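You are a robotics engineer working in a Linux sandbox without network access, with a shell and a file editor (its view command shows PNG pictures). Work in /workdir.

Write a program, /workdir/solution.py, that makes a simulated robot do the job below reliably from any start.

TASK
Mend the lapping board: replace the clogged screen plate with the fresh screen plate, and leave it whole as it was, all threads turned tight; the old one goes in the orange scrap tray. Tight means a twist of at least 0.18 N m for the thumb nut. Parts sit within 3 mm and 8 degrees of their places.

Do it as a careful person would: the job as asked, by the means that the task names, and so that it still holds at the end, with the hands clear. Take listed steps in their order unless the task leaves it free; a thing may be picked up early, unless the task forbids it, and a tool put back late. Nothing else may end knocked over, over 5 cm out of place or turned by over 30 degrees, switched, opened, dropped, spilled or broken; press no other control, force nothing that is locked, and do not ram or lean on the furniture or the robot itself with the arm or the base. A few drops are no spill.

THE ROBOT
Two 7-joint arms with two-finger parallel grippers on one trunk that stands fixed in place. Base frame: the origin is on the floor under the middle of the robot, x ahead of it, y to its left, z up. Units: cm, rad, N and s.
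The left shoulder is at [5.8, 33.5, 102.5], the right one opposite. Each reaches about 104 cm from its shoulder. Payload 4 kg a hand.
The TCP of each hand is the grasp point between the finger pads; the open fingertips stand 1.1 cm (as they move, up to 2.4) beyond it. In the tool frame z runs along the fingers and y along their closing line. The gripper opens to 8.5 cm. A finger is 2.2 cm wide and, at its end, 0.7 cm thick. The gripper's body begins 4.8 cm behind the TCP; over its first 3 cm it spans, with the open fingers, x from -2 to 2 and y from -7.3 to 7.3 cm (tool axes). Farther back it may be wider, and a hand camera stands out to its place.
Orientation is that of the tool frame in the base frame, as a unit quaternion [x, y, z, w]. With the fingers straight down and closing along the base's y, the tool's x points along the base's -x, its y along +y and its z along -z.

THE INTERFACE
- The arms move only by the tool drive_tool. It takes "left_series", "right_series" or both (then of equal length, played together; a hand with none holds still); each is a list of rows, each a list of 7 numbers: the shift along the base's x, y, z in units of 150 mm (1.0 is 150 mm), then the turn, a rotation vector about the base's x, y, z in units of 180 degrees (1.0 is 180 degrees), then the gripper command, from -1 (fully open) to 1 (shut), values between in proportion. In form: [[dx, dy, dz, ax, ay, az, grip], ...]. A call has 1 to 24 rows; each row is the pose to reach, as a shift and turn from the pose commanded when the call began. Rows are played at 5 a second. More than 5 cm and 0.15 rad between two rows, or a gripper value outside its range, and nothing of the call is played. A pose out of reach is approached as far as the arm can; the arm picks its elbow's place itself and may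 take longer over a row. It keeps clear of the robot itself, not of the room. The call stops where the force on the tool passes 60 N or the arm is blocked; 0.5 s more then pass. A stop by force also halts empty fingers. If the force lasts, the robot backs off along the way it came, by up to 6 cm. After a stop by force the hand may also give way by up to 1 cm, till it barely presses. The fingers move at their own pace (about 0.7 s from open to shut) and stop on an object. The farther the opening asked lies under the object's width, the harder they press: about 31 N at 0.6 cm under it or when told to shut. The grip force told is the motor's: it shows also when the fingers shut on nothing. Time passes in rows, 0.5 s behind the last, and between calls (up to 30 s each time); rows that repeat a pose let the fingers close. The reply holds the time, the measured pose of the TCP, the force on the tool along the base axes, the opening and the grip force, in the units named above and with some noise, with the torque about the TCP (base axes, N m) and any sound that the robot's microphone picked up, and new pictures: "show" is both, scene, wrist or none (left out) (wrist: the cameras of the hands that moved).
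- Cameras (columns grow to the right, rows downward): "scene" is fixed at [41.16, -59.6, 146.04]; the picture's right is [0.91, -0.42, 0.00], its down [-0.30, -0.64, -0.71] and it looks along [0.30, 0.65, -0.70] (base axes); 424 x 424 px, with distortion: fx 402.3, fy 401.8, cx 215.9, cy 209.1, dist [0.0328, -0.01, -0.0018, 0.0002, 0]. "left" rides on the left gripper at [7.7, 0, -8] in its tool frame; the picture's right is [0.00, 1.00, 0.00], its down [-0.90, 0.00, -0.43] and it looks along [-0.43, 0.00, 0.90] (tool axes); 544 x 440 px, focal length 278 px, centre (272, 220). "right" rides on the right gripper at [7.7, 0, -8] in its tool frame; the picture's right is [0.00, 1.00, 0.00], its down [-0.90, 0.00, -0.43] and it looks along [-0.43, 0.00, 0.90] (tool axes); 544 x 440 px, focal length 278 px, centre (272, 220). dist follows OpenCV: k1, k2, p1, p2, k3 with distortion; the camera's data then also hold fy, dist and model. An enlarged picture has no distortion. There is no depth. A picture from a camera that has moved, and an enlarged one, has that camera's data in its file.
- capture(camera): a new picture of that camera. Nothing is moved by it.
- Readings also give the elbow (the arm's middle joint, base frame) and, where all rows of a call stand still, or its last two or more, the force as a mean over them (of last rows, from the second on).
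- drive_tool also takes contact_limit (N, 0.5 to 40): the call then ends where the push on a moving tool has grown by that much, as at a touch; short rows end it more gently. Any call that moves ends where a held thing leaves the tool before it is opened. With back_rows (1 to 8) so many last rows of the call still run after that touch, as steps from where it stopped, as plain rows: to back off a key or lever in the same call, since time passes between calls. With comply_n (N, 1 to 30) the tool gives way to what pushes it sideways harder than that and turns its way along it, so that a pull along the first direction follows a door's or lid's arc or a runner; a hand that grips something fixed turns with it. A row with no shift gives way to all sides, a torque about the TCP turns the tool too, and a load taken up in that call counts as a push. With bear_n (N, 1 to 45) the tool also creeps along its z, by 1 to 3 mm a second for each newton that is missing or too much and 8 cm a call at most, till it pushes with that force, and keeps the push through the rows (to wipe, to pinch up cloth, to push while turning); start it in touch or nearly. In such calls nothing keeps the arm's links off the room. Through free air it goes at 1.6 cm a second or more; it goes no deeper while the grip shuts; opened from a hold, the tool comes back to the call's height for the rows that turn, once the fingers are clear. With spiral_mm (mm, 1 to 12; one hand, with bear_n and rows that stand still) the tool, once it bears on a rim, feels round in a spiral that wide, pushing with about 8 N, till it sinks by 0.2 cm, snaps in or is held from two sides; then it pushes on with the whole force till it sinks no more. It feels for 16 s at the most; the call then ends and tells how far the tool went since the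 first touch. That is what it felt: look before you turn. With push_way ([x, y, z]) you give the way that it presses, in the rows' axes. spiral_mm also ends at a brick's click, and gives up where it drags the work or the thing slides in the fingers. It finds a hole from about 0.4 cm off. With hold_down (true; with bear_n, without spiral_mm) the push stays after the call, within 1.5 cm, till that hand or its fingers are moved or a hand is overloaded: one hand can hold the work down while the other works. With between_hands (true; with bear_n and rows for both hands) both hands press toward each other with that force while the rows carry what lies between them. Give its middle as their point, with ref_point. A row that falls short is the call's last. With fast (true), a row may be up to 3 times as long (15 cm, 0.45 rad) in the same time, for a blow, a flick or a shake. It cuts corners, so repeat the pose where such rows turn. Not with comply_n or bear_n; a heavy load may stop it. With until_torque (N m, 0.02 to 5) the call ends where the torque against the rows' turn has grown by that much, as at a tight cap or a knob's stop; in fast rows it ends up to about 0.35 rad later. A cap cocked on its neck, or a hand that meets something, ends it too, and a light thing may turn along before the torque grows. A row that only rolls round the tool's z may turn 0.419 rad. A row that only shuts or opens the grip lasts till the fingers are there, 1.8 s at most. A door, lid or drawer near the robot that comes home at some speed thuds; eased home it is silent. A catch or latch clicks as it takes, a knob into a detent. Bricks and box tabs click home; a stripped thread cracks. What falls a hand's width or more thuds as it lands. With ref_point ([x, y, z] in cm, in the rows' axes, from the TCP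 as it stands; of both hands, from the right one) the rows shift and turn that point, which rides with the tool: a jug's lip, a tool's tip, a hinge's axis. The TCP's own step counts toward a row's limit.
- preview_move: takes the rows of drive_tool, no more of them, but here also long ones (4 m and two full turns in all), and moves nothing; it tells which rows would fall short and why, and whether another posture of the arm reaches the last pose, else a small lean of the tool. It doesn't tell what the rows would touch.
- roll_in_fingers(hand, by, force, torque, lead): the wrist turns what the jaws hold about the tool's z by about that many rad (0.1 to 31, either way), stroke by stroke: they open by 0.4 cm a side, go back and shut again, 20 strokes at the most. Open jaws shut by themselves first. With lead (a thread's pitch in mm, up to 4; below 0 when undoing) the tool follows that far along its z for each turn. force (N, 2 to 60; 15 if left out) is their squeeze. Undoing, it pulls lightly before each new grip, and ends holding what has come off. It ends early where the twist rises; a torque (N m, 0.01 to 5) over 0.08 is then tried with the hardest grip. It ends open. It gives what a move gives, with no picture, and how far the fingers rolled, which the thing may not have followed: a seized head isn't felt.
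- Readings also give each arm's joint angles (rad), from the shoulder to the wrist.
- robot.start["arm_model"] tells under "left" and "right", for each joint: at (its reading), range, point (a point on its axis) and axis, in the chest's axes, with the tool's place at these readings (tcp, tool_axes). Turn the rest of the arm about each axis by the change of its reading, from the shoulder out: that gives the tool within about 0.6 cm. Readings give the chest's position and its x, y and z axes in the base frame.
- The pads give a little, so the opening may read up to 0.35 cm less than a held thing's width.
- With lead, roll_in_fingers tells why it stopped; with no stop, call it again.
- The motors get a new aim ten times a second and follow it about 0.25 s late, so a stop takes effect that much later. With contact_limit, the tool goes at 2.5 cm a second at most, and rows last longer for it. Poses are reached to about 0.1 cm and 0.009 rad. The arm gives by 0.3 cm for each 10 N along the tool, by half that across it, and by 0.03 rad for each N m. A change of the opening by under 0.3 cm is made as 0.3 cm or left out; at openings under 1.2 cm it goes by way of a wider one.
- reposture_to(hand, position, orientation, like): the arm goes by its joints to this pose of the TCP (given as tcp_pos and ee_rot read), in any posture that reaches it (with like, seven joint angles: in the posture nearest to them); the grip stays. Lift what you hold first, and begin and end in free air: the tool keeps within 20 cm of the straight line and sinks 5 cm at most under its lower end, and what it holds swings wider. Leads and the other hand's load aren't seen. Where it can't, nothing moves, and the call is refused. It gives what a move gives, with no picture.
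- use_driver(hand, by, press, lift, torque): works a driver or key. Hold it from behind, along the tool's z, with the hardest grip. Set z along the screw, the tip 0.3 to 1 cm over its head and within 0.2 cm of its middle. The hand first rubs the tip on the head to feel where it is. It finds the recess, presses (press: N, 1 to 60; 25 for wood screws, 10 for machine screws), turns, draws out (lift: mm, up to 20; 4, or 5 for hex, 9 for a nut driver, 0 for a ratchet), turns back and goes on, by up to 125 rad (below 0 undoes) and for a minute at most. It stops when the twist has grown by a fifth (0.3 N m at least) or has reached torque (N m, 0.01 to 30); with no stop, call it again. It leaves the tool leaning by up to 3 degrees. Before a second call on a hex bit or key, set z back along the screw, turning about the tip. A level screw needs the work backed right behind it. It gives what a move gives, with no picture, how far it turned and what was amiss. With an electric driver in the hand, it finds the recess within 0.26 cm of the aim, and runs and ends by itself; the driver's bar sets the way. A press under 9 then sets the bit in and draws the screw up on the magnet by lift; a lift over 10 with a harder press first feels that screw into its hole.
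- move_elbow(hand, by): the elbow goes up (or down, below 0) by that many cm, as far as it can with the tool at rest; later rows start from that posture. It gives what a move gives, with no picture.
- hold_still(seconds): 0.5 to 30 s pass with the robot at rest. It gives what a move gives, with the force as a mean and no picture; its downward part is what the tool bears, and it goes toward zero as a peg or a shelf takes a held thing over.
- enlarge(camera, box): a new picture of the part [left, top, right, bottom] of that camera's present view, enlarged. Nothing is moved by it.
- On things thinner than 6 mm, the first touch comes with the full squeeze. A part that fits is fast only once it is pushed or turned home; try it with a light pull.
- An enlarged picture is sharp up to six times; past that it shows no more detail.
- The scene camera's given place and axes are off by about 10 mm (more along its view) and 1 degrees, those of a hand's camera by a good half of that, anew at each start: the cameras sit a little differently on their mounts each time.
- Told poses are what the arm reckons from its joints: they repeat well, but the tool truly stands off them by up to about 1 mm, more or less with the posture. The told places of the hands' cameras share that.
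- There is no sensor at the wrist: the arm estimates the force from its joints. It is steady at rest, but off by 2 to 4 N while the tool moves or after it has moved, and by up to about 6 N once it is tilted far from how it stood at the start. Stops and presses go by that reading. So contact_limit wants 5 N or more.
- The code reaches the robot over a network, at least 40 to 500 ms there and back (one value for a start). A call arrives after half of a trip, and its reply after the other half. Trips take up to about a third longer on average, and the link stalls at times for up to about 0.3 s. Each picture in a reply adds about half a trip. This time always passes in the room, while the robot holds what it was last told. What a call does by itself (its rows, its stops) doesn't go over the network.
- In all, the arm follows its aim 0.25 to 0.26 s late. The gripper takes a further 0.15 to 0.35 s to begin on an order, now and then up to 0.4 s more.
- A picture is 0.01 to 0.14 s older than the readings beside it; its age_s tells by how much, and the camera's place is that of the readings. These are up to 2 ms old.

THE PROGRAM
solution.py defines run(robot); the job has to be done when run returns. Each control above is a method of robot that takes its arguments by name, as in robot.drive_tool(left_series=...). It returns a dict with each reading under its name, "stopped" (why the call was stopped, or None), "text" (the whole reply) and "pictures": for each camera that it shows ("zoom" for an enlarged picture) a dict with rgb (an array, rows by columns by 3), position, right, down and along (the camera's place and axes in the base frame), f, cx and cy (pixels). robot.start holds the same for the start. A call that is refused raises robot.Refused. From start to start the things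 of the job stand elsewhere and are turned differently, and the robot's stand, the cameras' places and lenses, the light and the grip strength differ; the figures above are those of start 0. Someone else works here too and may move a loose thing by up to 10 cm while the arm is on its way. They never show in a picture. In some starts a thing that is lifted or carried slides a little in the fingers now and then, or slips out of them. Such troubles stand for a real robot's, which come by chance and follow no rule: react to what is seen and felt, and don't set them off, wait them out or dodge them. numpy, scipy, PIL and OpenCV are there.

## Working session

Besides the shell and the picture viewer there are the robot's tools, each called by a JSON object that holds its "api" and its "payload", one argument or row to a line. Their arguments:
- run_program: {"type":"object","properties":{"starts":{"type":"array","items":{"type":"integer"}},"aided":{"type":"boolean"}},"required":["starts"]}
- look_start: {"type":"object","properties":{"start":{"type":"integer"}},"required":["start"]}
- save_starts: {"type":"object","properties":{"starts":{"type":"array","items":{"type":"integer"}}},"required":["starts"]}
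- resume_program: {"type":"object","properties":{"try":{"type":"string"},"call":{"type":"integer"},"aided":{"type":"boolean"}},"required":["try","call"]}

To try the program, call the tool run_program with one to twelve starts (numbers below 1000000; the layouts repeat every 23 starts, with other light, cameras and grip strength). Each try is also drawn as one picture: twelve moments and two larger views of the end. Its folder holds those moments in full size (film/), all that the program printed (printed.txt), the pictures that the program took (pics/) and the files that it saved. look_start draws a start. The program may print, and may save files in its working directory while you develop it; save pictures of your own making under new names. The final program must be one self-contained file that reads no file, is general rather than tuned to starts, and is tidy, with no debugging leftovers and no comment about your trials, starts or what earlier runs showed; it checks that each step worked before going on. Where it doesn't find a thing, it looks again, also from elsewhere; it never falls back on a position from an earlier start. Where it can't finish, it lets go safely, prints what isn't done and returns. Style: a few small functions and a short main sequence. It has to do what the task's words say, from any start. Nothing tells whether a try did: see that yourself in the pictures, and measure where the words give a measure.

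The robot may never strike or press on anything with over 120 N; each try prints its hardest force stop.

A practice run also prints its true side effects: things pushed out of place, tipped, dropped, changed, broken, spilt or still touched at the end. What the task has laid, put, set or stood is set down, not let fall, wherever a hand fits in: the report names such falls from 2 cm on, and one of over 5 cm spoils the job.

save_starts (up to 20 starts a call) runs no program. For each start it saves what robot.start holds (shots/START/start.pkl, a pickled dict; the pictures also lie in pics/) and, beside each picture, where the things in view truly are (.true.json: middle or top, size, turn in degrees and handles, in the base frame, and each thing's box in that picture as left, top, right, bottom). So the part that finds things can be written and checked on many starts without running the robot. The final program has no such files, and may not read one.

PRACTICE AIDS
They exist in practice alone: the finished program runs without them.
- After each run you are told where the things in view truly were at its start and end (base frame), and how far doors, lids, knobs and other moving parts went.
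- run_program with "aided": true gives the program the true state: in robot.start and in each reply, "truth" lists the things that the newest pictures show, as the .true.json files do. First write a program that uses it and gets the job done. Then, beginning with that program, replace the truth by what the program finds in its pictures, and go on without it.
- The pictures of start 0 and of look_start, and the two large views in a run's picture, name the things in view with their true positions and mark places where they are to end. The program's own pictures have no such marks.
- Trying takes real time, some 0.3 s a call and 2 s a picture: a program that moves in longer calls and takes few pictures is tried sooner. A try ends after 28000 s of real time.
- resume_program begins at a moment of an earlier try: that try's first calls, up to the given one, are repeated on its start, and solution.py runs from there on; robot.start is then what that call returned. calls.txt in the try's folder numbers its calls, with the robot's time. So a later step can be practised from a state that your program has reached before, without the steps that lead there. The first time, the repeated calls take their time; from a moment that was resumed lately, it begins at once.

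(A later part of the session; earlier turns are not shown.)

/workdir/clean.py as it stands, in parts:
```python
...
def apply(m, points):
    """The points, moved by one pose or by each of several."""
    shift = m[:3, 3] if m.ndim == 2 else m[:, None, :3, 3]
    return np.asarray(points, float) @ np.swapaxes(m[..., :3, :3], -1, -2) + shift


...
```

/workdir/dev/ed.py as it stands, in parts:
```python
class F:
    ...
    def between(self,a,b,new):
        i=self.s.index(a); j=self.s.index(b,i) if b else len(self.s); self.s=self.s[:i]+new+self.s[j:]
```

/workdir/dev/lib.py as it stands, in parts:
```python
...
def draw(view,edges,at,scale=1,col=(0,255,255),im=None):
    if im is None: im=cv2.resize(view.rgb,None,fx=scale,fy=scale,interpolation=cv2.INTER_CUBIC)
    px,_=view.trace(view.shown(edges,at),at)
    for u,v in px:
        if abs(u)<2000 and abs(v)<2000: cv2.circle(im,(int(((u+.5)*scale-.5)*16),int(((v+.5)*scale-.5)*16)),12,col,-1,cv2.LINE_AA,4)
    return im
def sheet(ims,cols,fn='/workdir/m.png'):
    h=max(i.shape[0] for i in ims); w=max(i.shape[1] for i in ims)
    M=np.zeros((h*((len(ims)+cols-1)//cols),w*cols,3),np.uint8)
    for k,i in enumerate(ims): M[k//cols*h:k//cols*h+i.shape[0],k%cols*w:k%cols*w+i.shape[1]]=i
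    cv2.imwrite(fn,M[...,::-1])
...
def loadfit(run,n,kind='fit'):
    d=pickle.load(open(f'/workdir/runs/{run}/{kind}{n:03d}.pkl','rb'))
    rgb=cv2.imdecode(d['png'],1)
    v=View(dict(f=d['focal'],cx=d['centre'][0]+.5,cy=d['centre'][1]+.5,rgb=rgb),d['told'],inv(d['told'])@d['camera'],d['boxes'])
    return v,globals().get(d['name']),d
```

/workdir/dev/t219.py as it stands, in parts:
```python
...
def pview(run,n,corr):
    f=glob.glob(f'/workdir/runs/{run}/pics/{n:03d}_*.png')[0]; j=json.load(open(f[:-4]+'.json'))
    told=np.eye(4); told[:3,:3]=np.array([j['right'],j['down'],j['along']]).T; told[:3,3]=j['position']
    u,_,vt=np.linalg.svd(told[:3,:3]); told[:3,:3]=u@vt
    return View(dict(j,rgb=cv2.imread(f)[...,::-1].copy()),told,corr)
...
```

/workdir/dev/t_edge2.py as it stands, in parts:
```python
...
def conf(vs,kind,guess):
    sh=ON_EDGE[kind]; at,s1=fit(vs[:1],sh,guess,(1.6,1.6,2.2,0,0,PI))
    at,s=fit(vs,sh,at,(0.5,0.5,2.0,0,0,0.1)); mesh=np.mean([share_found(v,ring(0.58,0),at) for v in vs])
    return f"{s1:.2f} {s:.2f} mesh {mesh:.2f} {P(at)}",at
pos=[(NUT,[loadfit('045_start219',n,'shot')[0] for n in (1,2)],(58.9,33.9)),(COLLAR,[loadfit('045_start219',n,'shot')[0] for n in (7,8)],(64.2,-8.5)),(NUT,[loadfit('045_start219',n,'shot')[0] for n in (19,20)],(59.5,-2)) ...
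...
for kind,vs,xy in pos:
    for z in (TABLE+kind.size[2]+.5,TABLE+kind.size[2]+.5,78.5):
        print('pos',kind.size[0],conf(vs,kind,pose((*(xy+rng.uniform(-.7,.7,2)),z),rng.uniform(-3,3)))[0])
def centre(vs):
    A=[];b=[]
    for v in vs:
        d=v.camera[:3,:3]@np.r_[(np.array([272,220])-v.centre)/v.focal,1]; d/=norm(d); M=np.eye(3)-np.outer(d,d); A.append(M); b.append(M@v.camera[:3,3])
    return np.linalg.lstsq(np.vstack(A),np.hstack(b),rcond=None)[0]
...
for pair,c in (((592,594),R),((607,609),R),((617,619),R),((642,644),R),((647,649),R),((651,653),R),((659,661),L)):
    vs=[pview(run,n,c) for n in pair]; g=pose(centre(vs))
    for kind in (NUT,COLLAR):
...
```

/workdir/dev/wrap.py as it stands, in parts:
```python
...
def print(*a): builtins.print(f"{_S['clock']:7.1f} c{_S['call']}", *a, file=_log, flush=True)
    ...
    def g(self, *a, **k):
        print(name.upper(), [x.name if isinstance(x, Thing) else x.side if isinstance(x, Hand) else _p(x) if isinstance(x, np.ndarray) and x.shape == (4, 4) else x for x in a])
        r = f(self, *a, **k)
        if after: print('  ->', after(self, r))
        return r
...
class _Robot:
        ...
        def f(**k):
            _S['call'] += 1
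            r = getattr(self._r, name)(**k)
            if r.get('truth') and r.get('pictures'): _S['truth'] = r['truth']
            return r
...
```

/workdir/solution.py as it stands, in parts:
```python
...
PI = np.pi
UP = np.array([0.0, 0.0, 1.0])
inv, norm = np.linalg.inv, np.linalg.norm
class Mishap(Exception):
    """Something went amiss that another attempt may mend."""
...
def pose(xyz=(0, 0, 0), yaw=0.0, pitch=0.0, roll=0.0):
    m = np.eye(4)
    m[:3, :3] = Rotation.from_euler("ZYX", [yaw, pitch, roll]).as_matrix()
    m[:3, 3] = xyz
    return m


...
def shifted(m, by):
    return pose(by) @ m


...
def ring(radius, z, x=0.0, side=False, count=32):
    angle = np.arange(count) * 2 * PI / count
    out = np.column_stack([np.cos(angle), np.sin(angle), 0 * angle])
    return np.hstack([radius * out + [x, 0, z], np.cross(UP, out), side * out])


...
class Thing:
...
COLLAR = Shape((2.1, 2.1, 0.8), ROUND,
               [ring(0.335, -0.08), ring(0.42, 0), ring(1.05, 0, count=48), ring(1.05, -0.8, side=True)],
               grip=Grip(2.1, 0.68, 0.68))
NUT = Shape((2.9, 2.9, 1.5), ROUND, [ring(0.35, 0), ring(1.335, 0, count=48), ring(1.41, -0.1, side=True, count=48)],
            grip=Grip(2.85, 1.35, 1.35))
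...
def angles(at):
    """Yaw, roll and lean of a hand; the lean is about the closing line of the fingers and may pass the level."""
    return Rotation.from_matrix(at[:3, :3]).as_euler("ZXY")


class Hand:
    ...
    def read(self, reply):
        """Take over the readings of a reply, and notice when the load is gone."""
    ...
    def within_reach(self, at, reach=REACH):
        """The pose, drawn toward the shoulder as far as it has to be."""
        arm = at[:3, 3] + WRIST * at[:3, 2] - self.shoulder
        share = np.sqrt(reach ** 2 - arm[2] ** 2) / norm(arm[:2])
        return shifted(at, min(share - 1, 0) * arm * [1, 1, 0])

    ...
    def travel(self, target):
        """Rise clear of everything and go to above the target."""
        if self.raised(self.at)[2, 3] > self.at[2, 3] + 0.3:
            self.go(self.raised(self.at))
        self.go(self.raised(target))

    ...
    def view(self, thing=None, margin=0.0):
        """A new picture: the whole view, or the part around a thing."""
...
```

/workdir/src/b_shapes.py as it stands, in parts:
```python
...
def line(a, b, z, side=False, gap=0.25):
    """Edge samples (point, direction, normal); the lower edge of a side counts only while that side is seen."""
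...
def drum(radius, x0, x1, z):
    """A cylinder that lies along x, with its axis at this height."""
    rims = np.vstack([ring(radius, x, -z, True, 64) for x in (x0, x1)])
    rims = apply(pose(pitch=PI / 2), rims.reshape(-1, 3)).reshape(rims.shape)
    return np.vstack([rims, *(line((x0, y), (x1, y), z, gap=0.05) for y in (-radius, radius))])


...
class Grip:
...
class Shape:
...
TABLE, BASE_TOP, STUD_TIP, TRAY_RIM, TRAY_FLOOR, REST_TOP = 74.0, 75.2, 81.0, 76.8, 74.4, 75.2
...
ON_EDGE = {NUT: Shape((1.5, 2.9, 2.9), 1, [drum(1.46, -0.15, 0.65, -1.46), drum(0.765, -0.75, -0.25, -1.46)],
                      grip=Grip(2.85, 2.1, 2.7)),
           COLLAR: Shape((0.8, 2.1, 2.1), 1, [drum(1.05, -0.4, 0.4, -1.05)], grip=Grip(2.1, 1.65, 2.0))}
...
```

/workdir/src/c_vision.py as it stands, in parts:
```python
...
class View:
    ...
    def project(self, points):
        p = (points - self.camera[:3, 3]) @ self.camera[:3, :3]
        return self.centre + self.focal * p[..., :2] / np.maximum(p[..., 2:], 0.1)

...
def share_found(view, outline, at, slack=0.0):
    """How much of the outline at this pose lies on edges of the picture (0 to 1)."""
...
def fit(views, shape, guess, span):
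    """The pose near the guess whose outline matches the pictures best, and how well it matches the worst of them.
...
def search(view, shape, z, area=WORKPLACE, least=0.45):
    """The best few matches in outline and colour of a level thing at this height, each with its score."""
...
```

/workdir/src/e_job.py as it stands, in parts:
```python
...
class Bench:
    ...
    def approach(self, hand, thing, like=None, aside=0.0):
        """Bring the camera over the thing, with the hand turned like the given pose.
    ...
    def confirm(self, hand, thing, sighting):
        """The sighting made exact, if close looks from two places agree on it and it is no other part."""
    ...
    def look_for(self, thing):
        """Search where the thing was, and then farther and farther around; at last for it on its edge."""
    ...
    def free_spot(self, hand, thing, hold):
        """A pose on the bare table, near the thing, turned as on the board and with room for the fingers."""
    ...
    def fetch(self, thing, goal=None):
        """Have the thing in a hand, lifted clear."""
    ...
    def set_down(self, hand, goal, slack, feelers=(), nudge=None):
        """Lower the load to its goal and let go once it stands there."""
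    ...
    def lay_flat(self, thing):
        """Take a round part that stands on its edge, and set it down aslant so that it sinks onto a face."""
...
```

```bash
cd /workdir && cp src_044/e_job.py src/e_job.py && cat > /tmp/e3.py <<'EOF'
from ed import F
with F('src/e_job.py') as r:
    r('def guesses(self, view, thing, middle, radius):','def guesses(self, view, thing, middle, radius, least):')
    r('''                matches += [(score, Thing(thing.name, shape, at=at)) for score, at in search(view, shape, z, area)]
''','''                found = search(view, shape, z, area, least)
                matches += [(score, Thing(thing.name, shape, at=at)) for score, at in found]
''')
    r('''        mesh = not shape.long and np.mean([share_found(view, ring(0.58, 0), at) for view in views]) > 0.25
''','''        mesh = not shape.long and is_mesh(views, at)
''')
    r('''    def look_around(self, thing, middle, radius):
''','''    def confirm_on_edge(self, hand, thing, sighting):
        """The same for a round part that stands on its edge, turned any way; the second look is along its axis."""
        shape, span = ON_EDGE[thing.kind], (1.2, 1.2, 2.0, 0, 0, PI / 12)
        self.approach(hand, sighting)
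        views = [hand.view(sighting, 2.0)]
        fits = [fit(views, shape, sighting.at @ pose(UP, k * PI / 6), span) for k in range(12)]
        at, score = max(fits, key=lambda found: found[1])
        if score < 0.5 or is_mesh(views, at):
            return None
        hand.travel(hand.within_reach(shifted(hand.at, -5 * at[:3, 0])))
        views.append(hand.view(Thing(thing.name, shape, at=at), 1.0))
        at, score = fit(views, shape, at, (0.4, 0.4, 2.0, 0, 0, 0.1))
        return Thing(thing.name, shape, at=at) if score > 0.5 else None

    def look_around(self, thing, middle, radius, on_edge=False):
''')
    r('''        guesses = self.guesses(hand.view(), thing, middle, radius)
        return next(filter(None, (self.confirm(hand, thing, guess) for guess in guesses)), None)
''','''        confirm, least = (self.confirm_on_edge, 0.38) if on_edge else (self.confirm, 0.45)
        guesses = self.guesses(hand.view(), thing, middle, radius, least)
        return next(filter(None, (confirm(hand, thing, guess) for guess in guesses)), None)
''')
    r('''"""Search where the thing was, and then farther and farther around."""''','''"""Search where the thing was, then farther and farther around; a round part may also stand on its edge."""''')
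    r('''        finds = (self.look_around(thing, shifted(thing.at, (x, y, 0)), 18) for x, y in places)
''','''        looks = product((False, True) if thing.kind in ON_EDGE else (False,), places)
        finds = (self.look_around(thing, shifted(thing.at, (*place, 0)), 18, on_edge) for on_edge, place in looks)
''')
    r('''    def park(self, thing):
        """Lay the thing on the table, the right way up."""
        hand = self.fetch(thing)
''','''    def lay_flat(self, thing):
        """Take a round part that stands on its edge, and set it down aslant so that it sinks onto a face."""
        hand, middle = self.fetch(thing), pose(-thing.shape.size[2] / 2 * UP)
        lean = 0.7 if angles(hand.at)[2] < 0.3 else -0.7
        tilt = middle @ pose(pitch=lean * np.sign(hand.hold[0, 0])) @ inv(middle)
        self.set_down(hand, self.free_spot(hand, thing, hand.hold @ inv(tilt)) @ tilt, 0.7)
        thing.lost = True
        self.look_for(thing)
        if thing.shape in ON_EDGE.values():
            raise Mishap(f"the {thing.name} still stands on its edge")

    def park(self, thing):
        """Lay the thing on the table, the right way up."""
        if thing.shape in ON_EDGE.values():
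            self.lay_flat(thing)
        hand = self.fetch(thing)
''')
with F('src/c_vision.py') as r:
    r('''def refine(views''','''def is_mesh(views, at):
    """Whether there are edges where a small part has none, as on the mesh, which matches any outline."""
    return np.mean([share_found(view, ring(0.58, 0), at) for view in views]) > 0.25


def refine(views''')
EOF
PYTHONPATH=dev python3 /tmp/e3.py && dev/build.sh && awk 'length>120' solution.py; cp clean_044.py solution.py
python3 - <<'EOF'
s=open('/workdir/dev/t_edge2.py').read()
s=s.replace("at,s1=fit(vs[:1],sh,guess,(1.6,1.6,2.2,0,0,PI))","at,s1=max([fit(vs[:1],sh,guess@pose(UP,k*PI/6),(1.2,1.2,2.0,0,0,PI/12)) for k in range(12)],key=lambda f:f[1]); m1=share_found(vs[0],ring(0.58,0),at)")
s=s.replace("(0.5,0.5,2.0,0,0,0.1)","(0.4,0.4,2.0,0,0,0.1)").replace('{s1:.2f} {s:.2f}','{s1:.2f} (mesh {m1:.2f}) {s:.2f}').replace("TABLE+kind.size[2]+.5,78.5)","TABLE+kind.size[2]+.5,{NUT:81.3,COLLAR:79.8}[kind])")
s=s.replace("g=pose(centre(vs))","g=pose(centre(vs)); g=g if 70<g[2,3]<85 else pose((*vs[0].camera[:2,3],76))")
open('/workdir/dev/t_edge2.py','w').write(s)
EOF
time python3 dev/t_edge2.py
```

```text
1423 clean.py
pos 2.9 0.68 (mesh 0.27) 0.53 mesh 0.21 ([58.97, 33.84, 76.99], [164.33, 0.0, 0.0])
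pos 2.9 0.63 (mesh 0.14) 0.53 mesh 0.21 ([58.97, 33.84, 77.02], [164.33, 0.0, 0.0])
pos 2.9 0.52 (mesh 0.20) 0.53 mesh 0.21 ([58.97, 33.84, 77.01], [164.33, 0.0, 0.0])
pos 2.1 0.72 (mesh 0.12) 0.51 mesh 0.12 ([64.28, -8.49, 75.78], [-28.52, 0.0, 0.0])
pos 2.1 0.72 (mesh 0.12) 0.51 mesh 0.12 ([64.28, -8.49, 75.78], [151.49, 0.0, 0.0])
pos 2.1 0.73 (mesh 0.12) 0.51 mesh 0.12 ([64.28, -8.49, 75.78], [-28.51, 0.0, 0.0])
pos 2.9 0.61 (mesh 0.21) 0.56 mesh 0.16 ([59.29, -1.91, 77.16], [-157.2, 0.0, 0.0])
pos 2.9 0.61 (mesh 0.23) 0.56 mesh 0.16 ([59.29, -1.91, 77.16], [-157.2, 0.0, 0.0])
pos 2.9 0.47 (mesh 0.23) 0.55 mesh 0.17 ([59.29, -1.91, 77.16], [-157.2, 0.0, 0.0])
pos 2.9 0.61 (mesh 0.18) 0.39 mesh 0.19 ([60.44, -11.93, 76.89], [-14.72, 0.0, 0.0])
pos 2.9 0.61 (mesh 0.19) 0.39 mesh 0.19 ([60.44, -11.93, 76.89], [-14.68, 0.0, 0.0])
pos 2.9 0.43 (mesh 0.25) 0.38 mesh 0.21 ([60.44, -11.93, 76.9], [-14.85, 0.0, 0.0])
pos 2.9 0.60 (mesh 0.16) 0.39 mesh 0.22 ([60.42, -11.94, 76.83], [-14.53, 0.0, 0.0])
pos 2.9 0.60 (mesh 0.15) 0.39 mesh 0.21 ([60.42, -11.94, 76.83], [-14.51, 0.0, 0.0])
pos 2.9 0.35 (mesh 0.33) 0.32 mesh 0.13 ([60.42, -12.01, 77.24], [-13.31, 0.0, 0.0])
pos 2.9 0.61 (mesh 0.31) 0.46 mesh 0.24 ([60.29, -12.12, 76.81], [-14.84, 0.0, 0.0])
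pos 2.9 0.62 (mesh 0.30) 0.45 mesh 0.25 ([60.32, -12.08, 76.66], [-15.12, 0.0, 0.0])
pos 2.9 0.46 (mesh 0.39) 0.46 mesh 0.24 ([60.29, -12.12, 76.81], [-14.89, 0.0, 0.0])
neg (592, 594) 2.9 0.32 (mesh 0.02) 0.22 mesh 0.01 ([68.88, -15.37, 80.41], [171.16, 0.0, 0.0])
neg (592, 594) 2.1 0.43 (mesh 0.10) 0.31 mesh 0.11 ([66.97, -14.63, 80.06], [171.31, 0.0, 0.0])
neg (607, 609) 2.9 0.39 (mesh 0.17) 0.18 mesh 0.13 ([66.88, -13.44, 75.39], [-98.44, 0.0, 0.0])
neg (607, 609) 2.1 0.47 (mesh 0.05) 0.31 mesh 0.17 ([66.23, -15.76, 73.31], [102.5, 0.0, 0.0])
neg (617, 619) 2.9 0.37 (mesh 0.18) 0.31 mesh 0.19 ([66.52, -16.79, 80.32], [-98.03, 0.0, 0.0])
neg (617, 619) 2.1 0.46 (mesh 0.14) 0.17 mesh 0.23 ([67.28, -14.66, 75.44], [110.19, 0.0, 0.0])
neg (642, 644) 2.9 0.46 (mesh 0.03) 0.34 mesh 0.01 ([69.57, -15.17, 78.87], [173.66, 0.0, 0.0])
neg (642, 644) 2.1 0.63 (mesh 0.03) 0.48 mesh 0.04 ([68.39, -15.48, 86.69], [-8.58, 0.0, 0.0])
neg (647, 649) 2.9 0.47 (mesh 0.18) 0.00 mesh 0.10 ([69.7, -49.06, 76.7], [0.44, 0.0, 0.0])
neg (647, 649) 2.1 0.81 (mesh 0.14) 0.00 mesh 0.07 ([69.95, -48.74, 77.88], [-0.25, 0.0, 0.0])
neg (651, 653) 2.9 0.40 (mesh 0.23) 0.28 mesh 0.21 ([74.3, -48.57, 74.96], [-1.12, 0.0, 0.0])
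neg (651, 653) 2.1 0.68 (mesh 0.44) 0.63 mesh 0.40 ([74.53, -48.73, 77.83], [179.72, 0.0, 0.0])
neg (659, 661) 2.9 0.55 (mesh 0.31) 0.41 mesh 0.35 ([64.59, -9.77, 83.57], [-96.11, 0.0, 0.0])
neg (659, 661) 2.1 0.72 (mesh 0.27) 0.37 mesh 0.38 ([63.4, -8.42, 84.99], [-7.46, 0.0, 0.0])
real	1m51.046s
user	1m40.578s
sys	0m12.135s
```

```bash
cd /workdir && cat > dev/t_edge3.py <<'EOF'
exec(open('/workdir/dev/t_edge2.py').read().split('rng=')[0])
exec('def centre'+open('/workdir/dev/t_edge2.py').read().split('def centre')[1].split('ims=[]')[0])
def drum2(radius,xs,x0,x1,z,gap=0.06):
    rims = np.vstack([ring(radius, x, -z, True, 64) for x in xs])
    rims = apply(pose(pitch=PI / 2), rims.reshape(-1, 3)).reshape(rims.shape)
    return np.vstack([rims, *(line((x0, y), (x1, y), z, gap=gap) for y in (-radius, radius))])
import sys
a,b=map(float,sys.argv[1:3])
NE=Shape((2,2.9,2.9),1,[drum2(a,(-b,b),-0.4,0.4,-1.46),drum2(0.765,(-1.0,),-1.0,-0.55,-1.46)],grip=Grip(2.85,2.1,2.7))
pos=[(NUT,[loadfit('045_start219',n,'shot')[0] for n in (1,2)],(58.9,33.9),165),(COLLAR,[loadfit('045_start219',n,'shot')[0] for n in (7,8)],(64.2,-8.5),-28),(NUT,[loadfit('045_start219',n,'shot')[0] for n in (19,20)],(59.3,-1.9),-157)]
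pos+=[(NUT,[pview(run,n,c) for n in pair],(60.6,-12),-15) for pair,c in (((596,598),R),((626,628),L))]
ims=[]
for kind,vs,xy,yaw in pos:
    sh=NE if kind is NUT else ON_EDGE[kind]
    at,s=fit(vs,sh,pose((*xy,74+sh.size[2]),np.radians(yaw)),(.6,.6,1,0,0,.1))
    print(P(at),[[round(share_found(v,sh.edges,at,k),2) for v in vs] for k in (0,.06,.1)],'probe',[round(share_found(v,line((0,-.8),(0,.8),-.1,gap=.05),at),2) for v in vs])
    for v in vs:
        c=v.project(apply(at,(0,0,-1.4))); im=draw(v,sh.edges,at,1.6); x,y=(c*1.6).astype(int); im=np.pad(im,((200,200),(200,200),(0,0))); ims.append(im[y:y+400,x:x+400])
sheet(ims,4)
EOF
for p in "1.46 0.4" "1.42 0.45" "1.38 0.5"; do echo $p; python3 dev/t_edge3.py $p; done; python3 dev/t_edge3.py 1.42 0.45 >/dev/null
```

```text
1.46 0.4
([58.74, 33.9, 77.1], [164.6, 0.0, 0.0]) [[np.float64(0.56), np.float64(0.48)], [np.float64(0.75), np.float64(0.71)], [np.float64(0.82), np.float64(0.83)]] probe [np.float64(0.07), np.float64(0.05)]
([64.28, -8.49, 75.79], [-28.52, 0.0, 0.0]) [[np.float64(0.66), np.float64(0.5)], [np.float64(0.82), np.float64(0.69)], [np.float64(0.86), np.float64(0.76)]] probe [np.float64(0.01), np.float64(0.01)]
([59.06, -2.01, 77.16], [-157.25, 0.0, 0.0]) [[np.float64(0.5), np.float64(0.54)], [np.float64(0.69), np.float64(0.8)], [np.float64(0.77), np.float64(0.82)]] probe [np.float64(0.11), np.float64(0.11)]
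([60.67, -12.0, 76.88], [-14.75, 0.0, 0.0]) [[np.float64(0.59), np.float64(0.48)], [np.float64(0.76), np.float64(0.73)], [np.float64(0.83), np.float64(0.85)]] probe [np.float64(0.1), np.float64(0.05)]
([60.56, -12.16, 76.69], [-16.38, 0.0, 0.0]) [[np.float64(0.53), np.float64(0.41)], [np.float64(0.71), np.float64(0.65)], [np.float64(0.81), np.float64(0.73)]] probe [np.float64(0.19), np.float64(0.12)]
1.42 0.45
([58.74, 33.93, 77.13], [164.41, 0.0, 0.0]) [[np.float64(0.73), np.float64(0.6)], [np.float64(0.85), np.float64(0.77)], [np.float64(0.86), np.float64(0.79)]] probe [np.float64(0.09), np.float64(0.05)]
([64.28, -8.49, 75.79], [-28.52, 0.0, 0.0]) [[np.float64(0.66), np.float64(0.5)], [np.float64(0.82), np.float64(0.69)], [np.float64(0.86), np.float64(0.76)]] probe [np.float64(0.01), np.float64(0.01)]
([59.01, -1.98, 77.14], [-158.25, 0.0, 0.0]) [[np.float64(0.54), np.float64(0.62)], [np.float64(0.81), np.float64(0.8)], [np.float64(0.88), np.float64(0.8)]] probe [np.float64(0.1), np.float64(0.11)]
([60.63, -12.01, 76.75], [-15.15, 0.0, 0.0]) [[np.float64(0.63), np.float64(0.59)], [np.float64(0.84), np.float64(0.82)], [np.float64(0.88), np.float64(0.86)]] probe [np.float64(0.05), np.float64(0.05)]
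([60.54, -12.16, 77.02], [-14.25, 0.0, 0.0]) [[np.float64(0.63), np.float64(0.54)], [np.float64(0.77), np.float64(0.78)], [np.float64(0.83), np.float64(0.8)]] probe [np.float64(0.15), np.float64(0.14)]
1.38 0.5
([58.74, 33.94, 76.87], [164.46, 0.0, 0.0]) [[np.float64(0.72), np.float64(0.57)], [np.float64(0.86), np.float64(0.74)], [np.float64(0.9), np.float64(0.75)]] probe [np.float64(0.05), np.float64(0.06)]
([64.28, -8.49, 75.79], [-28.52, 0.0, 0.0]) [[np.float64(0.66), np.float64(0.5)], [np.float64(0.82), np.float64(0.69)], [np.float64(0.86), np.float64(0.76)]] probe [np.float64(0.01), np.float64(0.01)]
([59.06, -1.99, 77.14], [-157.6, 0.0, 0.0]) [[np.float64(0.55), np.float64(0.48)], [np.float64(0.8), np.float64(0.73)], [np.float64(0.9), np.float64(0.79)]] probe [np.float64(0.12), np.float64(0.11)]
([60.66, -11.98, 76.77], [-14.82, 0.0, 0.0]) [[np.float64(0.71), np.float64(0.57)], [np.float64(0.82), np.float64(0.79)], [np.float64(0.89), np.float64(0.86)]] probe [np.float64(0.09), np.float64(0.05)]
([60.57, -12.1, 76.65], [-14.5, 0.0, 0.0]) [[np.float64(0.67), np.float64(0.61)], [np.float64(0.8), np.float64(0.77)], [np.float64(0.82), np.float64(0.74)]] probe [np.float64(0.19), np.float64(0.09)]
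```

View /workdir/m.png

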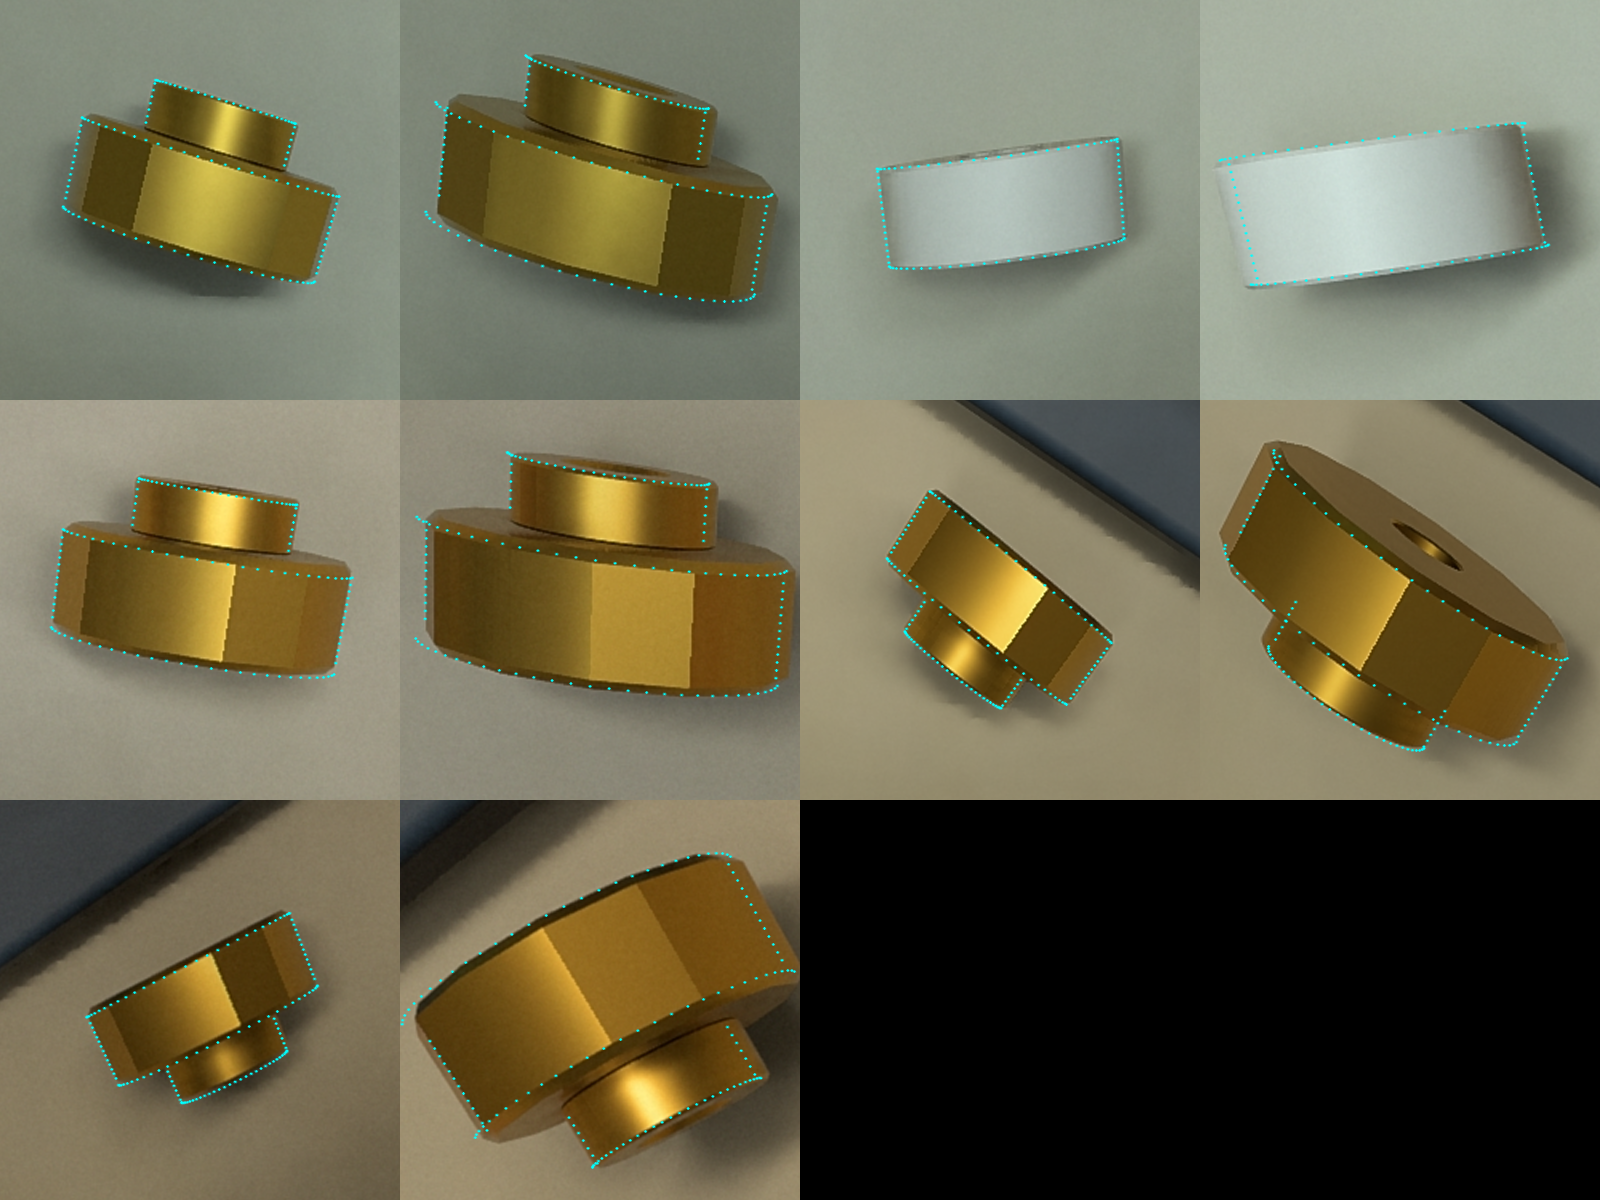

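```bash
cd /workdir && cat > /tmp/e4.py <<'EOF'
from ed import F
with F('src/b_shapes.py') as r:
    r('''Shape((1.5, 2.9, 2.9), 1, [drum(1.46, -0.15, 0.65, -1.46), drum(0.765, -0.75, -0.25, -1.46)],''','''Shape((2.0, 2.9, 2.9), 1, [drum(1.4, -0.47, 0.47, -1.45), drum(0.765, -1.0, -0.52, -1.45)],''')
with F('src/c_vision.py') as r:
    r.between('def is_mesh(','def refine(','')
    r('''    return best


# ---------------------------------------------------------------- searching''','''    return best


def stands_on_edge(view, shape, at):
    """Whether the outline of a round part on its edge is seen here, and no edge along its crest as on the mesh."""
    return share_found(view, shape.edges, at, 0.06) - share_found(view, line((0, -1), (0, 1), -0.1, gap=0.05), at) > 0.55


# ---------------------------------------------------------------- searching''')
with F('src/e_job.py') as r:
    r('''        mesh = not shape.long and is_mesh(views, at)
''','''        mesh = not shape.long and np.mean([share_found(view, ring(0.58, 0), at) for view in views]) > 0.25
''')
    r('''        at, score = max(fits, key=lambda found: found[1])
        if score < 0.5 or is_mesh(views, at):
''','''        at, _ = max(fits, key=lambda found: found[1])
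        if not stands_on_edge(views[0], shape, at):
''')
    r('''        at, score = fit(views, shape, at, (0.4, 0.4, 2.0, 0, 0, 0.1))
        return Thing(thing.name, shape, at=at) if score > 0.5 else None
''','''        at, _ = fit(views, shape, at, (0.4, 0.4, 2.0, 0, 0, 0.1))
        return Thing(thing.name, shape, at=at) if all(stands_on_edge(view, shape, at) for view in views) else None
''')
EOF
PYTHONPATH=dev python3 /tmp/e4.py && dev/build.sh && awk 'length>120' solution.py; cp clean_044.py solution.py
python3 - <<'EOF'
s=open('/workdir/dev/t_edge2.py').read()
s=s.replace("m1=share_found(vs[0],ring(0.58,0),at)","M=lambda v,at: share_found(v,sh.edges,at,.06)-share_found(v,line((0,-1),(0,1),-.1,gap=.05),at); m1=M(vs[0],at)")
s=s.replace("mesh=np.mean([share_found(v,ring(0.58,0),at) for v in vs])","mesh=min(M(v,at) for v in vs)").replace("mesh {","merit {").replace("(TABLE+kind.size[2]+.5,TABLE+kind.size[2]+.5,","(TABLE+kind.size[2]+.5,")
open('/workdir/dev/t_edge2.py','w').write(s)
EOF
time python3 dev/t_edge2.py
```

```text
1423 clean.py
    return share_found(view, shape.edges, at, 0.06) - share_found(view, line((0, -1), (0, 1), -0.1, gap=0.05), at) > 0.55
pos 2.9 0.64 (merit 0.76) 0.58 merit 0.63 ([58.76, 33.97, 77.06], [163.33, 0.0, 0.0])
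pos 2.9 0.45 (merit 0.50) 0.57 merit 0.63 ([58.76, 33.96, 77.06], [163.43, 0.0, 0.0])
pos 2.1 0.72 (merit 0.84) 0.51 merit 0.67 ([64.28, -8.49, 75.78], [151.49, 0.0, 0.0])
pos 2.1 0.73 (merit 0.84) 0.51 merit 0.67 ([64.28, -8.49, 75.78], [-28.51, 0.0, 0.0])
pos 2.9 0.67 (merit 0.75) 0.50 merit 0.64 ([59.03, -1.96, 77.18], [-158.27, 0.0, 0.0])
pos 2.9 0.54 (merit 0.62) 0.48 merit 0.64 ([59.04, -1.98, 77.05], [-156.35, 0.0, 0.0])
pos 2.9 0.71 (merit 0.76) 0.45 merit 0.64 ([60.64, -12.04, 76.86], [-15.98, 0.0, 0.0])
pos 2.9 0.36 (merit 0.43) 0.09 merit 0.16 ([60.65, -11.56, 81.36], [166.52, 0.0, 0.0])
pos 2.9 0.68 (merit 0.78) 0.43 merit 0.64 ([60.65, -12.05, 76.87], [-15.62, 0.0, 0.0])
pos 2.9 0.33 (merit 0.42) 0.09 merit 0.16 ([60.65, -11.54, 81.25], [166.47, 0.0, 0.0])
pos 2.9 0.70 (merit 0.55) 0.51 merit 0.57 ([60.57, -12.2, 76.66], [-15.3, 0.0, 0.0])
pos 2.9 0.43 (merit 0.39) 0.20 merit 0.32 ([60.59, -11.88, 81.01], [166.83, 0.0, 0.0])
neg (592, 594) 2.9 0.39 (merit 0.52) 0.25 merit 0.25 ([69.1, -15.46, 80.39], [171.37, 0.0, 0.0])
neg (592, 594) 2.1 0.43 (merit 0.48) 0.31 merit 0.23 ([66.97, -14.63, 80.06], [171.31, 0.0, 0.0])
neg (607, 609) 2.9 0.39 (merit 0.45) 0.21 merit 0.27 ([66.64, -13.93, 77.94], [-99.14, 0.0, 0.0])
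neg (607, 609) 2.1 0.47 (merit 0.51) 0.31 merit 0.22 ([66.23, -15.76, 73.31], [102.5, 0.0, 0.0])
neg (617, 619) 2.9 0.35 (merit 0.36) 0.34 merit 0.20 ([66.99, -15.73, 77.06], [81.63, 0.0, 0.0])
neg (617, 619) 2.1 0.46 (merit 0.41) 0.17 merit 0.21 ([67.28, -14.66, 75.44], [110.19, 0.0, 0.0])
neg (642, 644) 2.9 0.48 (merit 0.55) 0.35 merit 0.41 ([69.18, -15.46, 79.47], [172.33, 0.0, 0.0])
neg (642, 644) 2.1 0.63 (merit 0.68) 0.48 merit 0.60 ([68.39, -15.48, 86.69], [-8.58, 0.0, 0.0])
neg (647, 649) 2.9 0.53 (merit 0.55) 0.00 merit 0.00 ([69.79, -48.79, 73.23], [-0.2, 0.0, 0.0])
neg (647, 649) 2.1 0.81 (merit 0.85) 0.00 merit 0.00 ([69.95, -48.74, 77.88], [-0.25, 0.0, 0.0])
neg (651, 653) 2.9 0.49 (merit 0.42) 0.38 merit 0.39 ([74.44, -48.77, 73.16], [-0.58, 0.0, 0.0])
neg (651, 653) 2.1 0.68 (merit 0.73) 0.63 merit 0.71 ([74.53, -48.73, 77.83], [179.72, 0.0, 0.0])
neg (659, 661) 2.9 0.62 (merit 0.51) 0.36 merit 0.32 ([63.46, -8.0, 80.7], [171.85, 0.0, 0.0])
neg (659, 661) 2.1 0.72 (merit 0.63) 0.37 merit 0.55 ([63.4, -8.42, 84.99], [-7.46, 0.0, 0.0])
real	1m36.908s
user	1m27.590s
sys	0m10.046s
```

```bash
cd /workdir && cat > /tmp/e5.py <<'EOF'
from ed import F
with F('src/c_vision.py') as r:
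    r('''    return share_found(view, shape.edges, at, 0.06) - share_found(view, line((0, -1), (0, 1), -0.1, gap=0.05), at) > 0.55
''','''    crest = line((0, -1), (0, 1), -0.1, gap=0.05)
    return share_found(view, shape.edges, at, 0.06) - share_found(view, crest, at) > 0.52
''')
with F('src/e_job.py') as r:
    r.between('    def confirm_on_edge(','    def look_around(','''    def confirm_on_edge(self, hand, thing, sighting):
        """The same for a round part that stands on its edge on the table; the second look is along its axis."""
        shape = ON_EDGE[thing.kind]
        sighting = Thing(thing.name, shape, at=pose((*sighting.at[:2, 3], TABLE + shape.size[2])))
        self.approach(hand, sighting)
        views = [hand.view(sighting, 2.0)]
        guesses = [sighting.at @ pose(yaw=hour * PI / 6) for hour in range(12)]
        fits = [fit(views, shape, guess, (1.4, 1.4, 0, 0, 0, PI / 12)) for guess in guesses]
        sighting.at, _ = max(fits, key=lambda found: found[1])
        if not stands_on_edge(views[0], shape, sighting.at):
            return None
        hand.travel(hand.within_reach(shifted(hand.at, -5 * sighting.at[:3, 0])))
        views.append(hand.view(sighting, 1.0))
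        sighting.at, _ = fit(views, shape, sighting.at, (0.3, 0.3, 0.3, 0, 0, 0.05))
        return sighting if all(stands_on_edge(view, shape, sighting.at) for view in views) else None

''')
EOF
PYTHONPATH=dev python3 /tmp/e5.py && dev/build.sh && awk 'length>120' solution.py; cp clean_044.py solution.py
python3 - <<'EOF'
s=open('/workdir/dev/t_edge2.py').read()
s=s.replace("guess@pose(UP,k*PI/6),(1.2,1.2,2.0,0,0,PI/12)","pose((*guess[:2,3],74+sh.size[2]),k*PI/6),(1.4,1.4,0,0,0,PI/12)").replace("(0.4,0.4,2.0,0,0,0.1)","(0.3,0.3,0.3,0,0,0.05)").replace("uniform(-.7,.7,2)","uniform(-1,1,2)")
open('/workdir/dev/t_edge2.py','w').write(s)
EOF
time python3 dev/t_edge2.py
```

```text
1426 clean.py
pos 2.9 0.64 (merit 0.76) 0.56 merit 0.64 ([58.76, 33.97, 77.05], [163.22, 0.0, 0.0])
pos 2.9 0.61 (merit 0.73) 0.56 merit 0.63 ([58.76, 33.97, 77.05], [163.52, 0.0, 0.0])
pos 2.1 0.68 (merit 0.80) 0.50 merit 0.68 ([64.28, -8.5, 75.83], [-28.59, 0.0, 0.0])
pos 2.1 0.68 (merit 0.80) 0.50 merit 0.68 ([64.28, -8.5, 75.83], [151.41, 0.0, 0.0])
pos 2.9 0.54 (merit 0.69) 0.49 merit 0.61 ([59.04, -1.96, 77.16], [-158.87, 0.0, 0.0])
pos 2.9 0.54 (merit 0.68) 0.49 merit 0.61 ([59.04, -1.96, 77.16], [-158.88, 0.0, 0.0])
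pos 2.9 0.61 (merit 0.72) 0.45 merit 0.63 ([60.64, -12.04, 76.86], [-15.98, 0.0, 0.0])
pos 2.9 0.60 (merit 0.72) 0.45 merit 0.64 ([60.64, -12.04, 76.86], [-15.97, 0.0, 0.0])
pos 2.9 0.57 (merit 0.70) 0.44 merit 0.64 ([60.62, -11.96, 76.61], [-15.72, 0.0, 0.0])
pos 2.9 0.55 (merit 0.73) 0.46 merit 0.65 ([60.61, -11.95, 76.6], [-15.25, 0.0, 0.0])
pos 2.9 0.63 (merit 0.67) 0.52 merit 0.56 ([60.53, -12.2, 76.66], [-15.73, 0.0, 0.0])
pos 2.9 0.63 (merit 0.68) 0.52 merit 0.56 ([60.53, -12.2, 76.66], [-15.7, 0.0, 0.0])
neg (592, 594) 2.9 0.30 (merit 0.39) 0.18 merit 0.20 ([68.46, -16.62, 76.75], [81.23, 0.0, 0.0])
neg (592, 594) 2.1 0.34 (merit 0.37) 0.13 merit 0.12 ([67.34, -16.0, 76.38], [-8.76, 0.0, 0.0])
neg (607, 609) 2.9 0.37 (merit 0.45) 0.12 merit 0.02 ([67.03, -13.89, 76.87], [-98.01, 0.0, 0.0])
neg (607, 609) 2.1 0.33 (merit 0.38) 0.27 merit 0.22 ([67.18, -15.55, 76.14], [76.52, 0.0, 0.0])
neg (617, 619) 2.9 0.35 (merit 0.36) 0.33 merit 0.20 ([66.98, -15.73, 77.02], [81.41, 0.0, 0.0])
neg (617, 619) 2.1 0.37 (merit 0.37) 0.22 merit 0.13 ([67.78, -15.69, 76.38], [-5.5, 0.0, 0.0])
neg (642, 644) 2.9 0.41 (merit 0.45) 0.29 merit -0.08 ([68.28, -16.42, 76.97], [81.44, 0.0, 0.0])
neg (642, 644) 2.1 0.46 (merit 0.46) 0.31 merit 0.32 ([68.62, -16.59, 76.21], [81.7, 0.0, 0.0])
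neg (647, 649) 2.9 0.41 (merit 0.42) 0.00 merit 0.00 ([69.98, -49.01, 76.9], [0.73, 0.0, 0.0])
neg (647, 649) 2.1 0.56 (merit 0.60) 0.00 merit 0.00 ([69.89, -48.87, 76.16], [2.28, 0.0, 0.0])
neg (651, 653) 2.9 0.39 (merit 0.36) 0.24 merit 0.27 ([74.53, -48.48, 76.87], [-2.79, 0.0, 0.0])
neg (651, 653) 2.1 0.46 (merit 0.45) 0.41 merit 0.36 ([74.55, -48.86, 76.1], [-0.29, 0.0, 0.0])
neg (659, 661) 2.9 0.56 (merit 0.37) 0.26 merit 0.08 ([63.66, -8.33, 77.15], [-8.06, 0.0, 0.0])
neg (659, 661) 2.1 0.67 (merit 0.42) 0.35 merit 0.30 ([63.83, -8.64, 76.26], [173.07, 0.0, 0.0])
real	1m32.406s
user	1m23.719s
sys	0m9.319s
```

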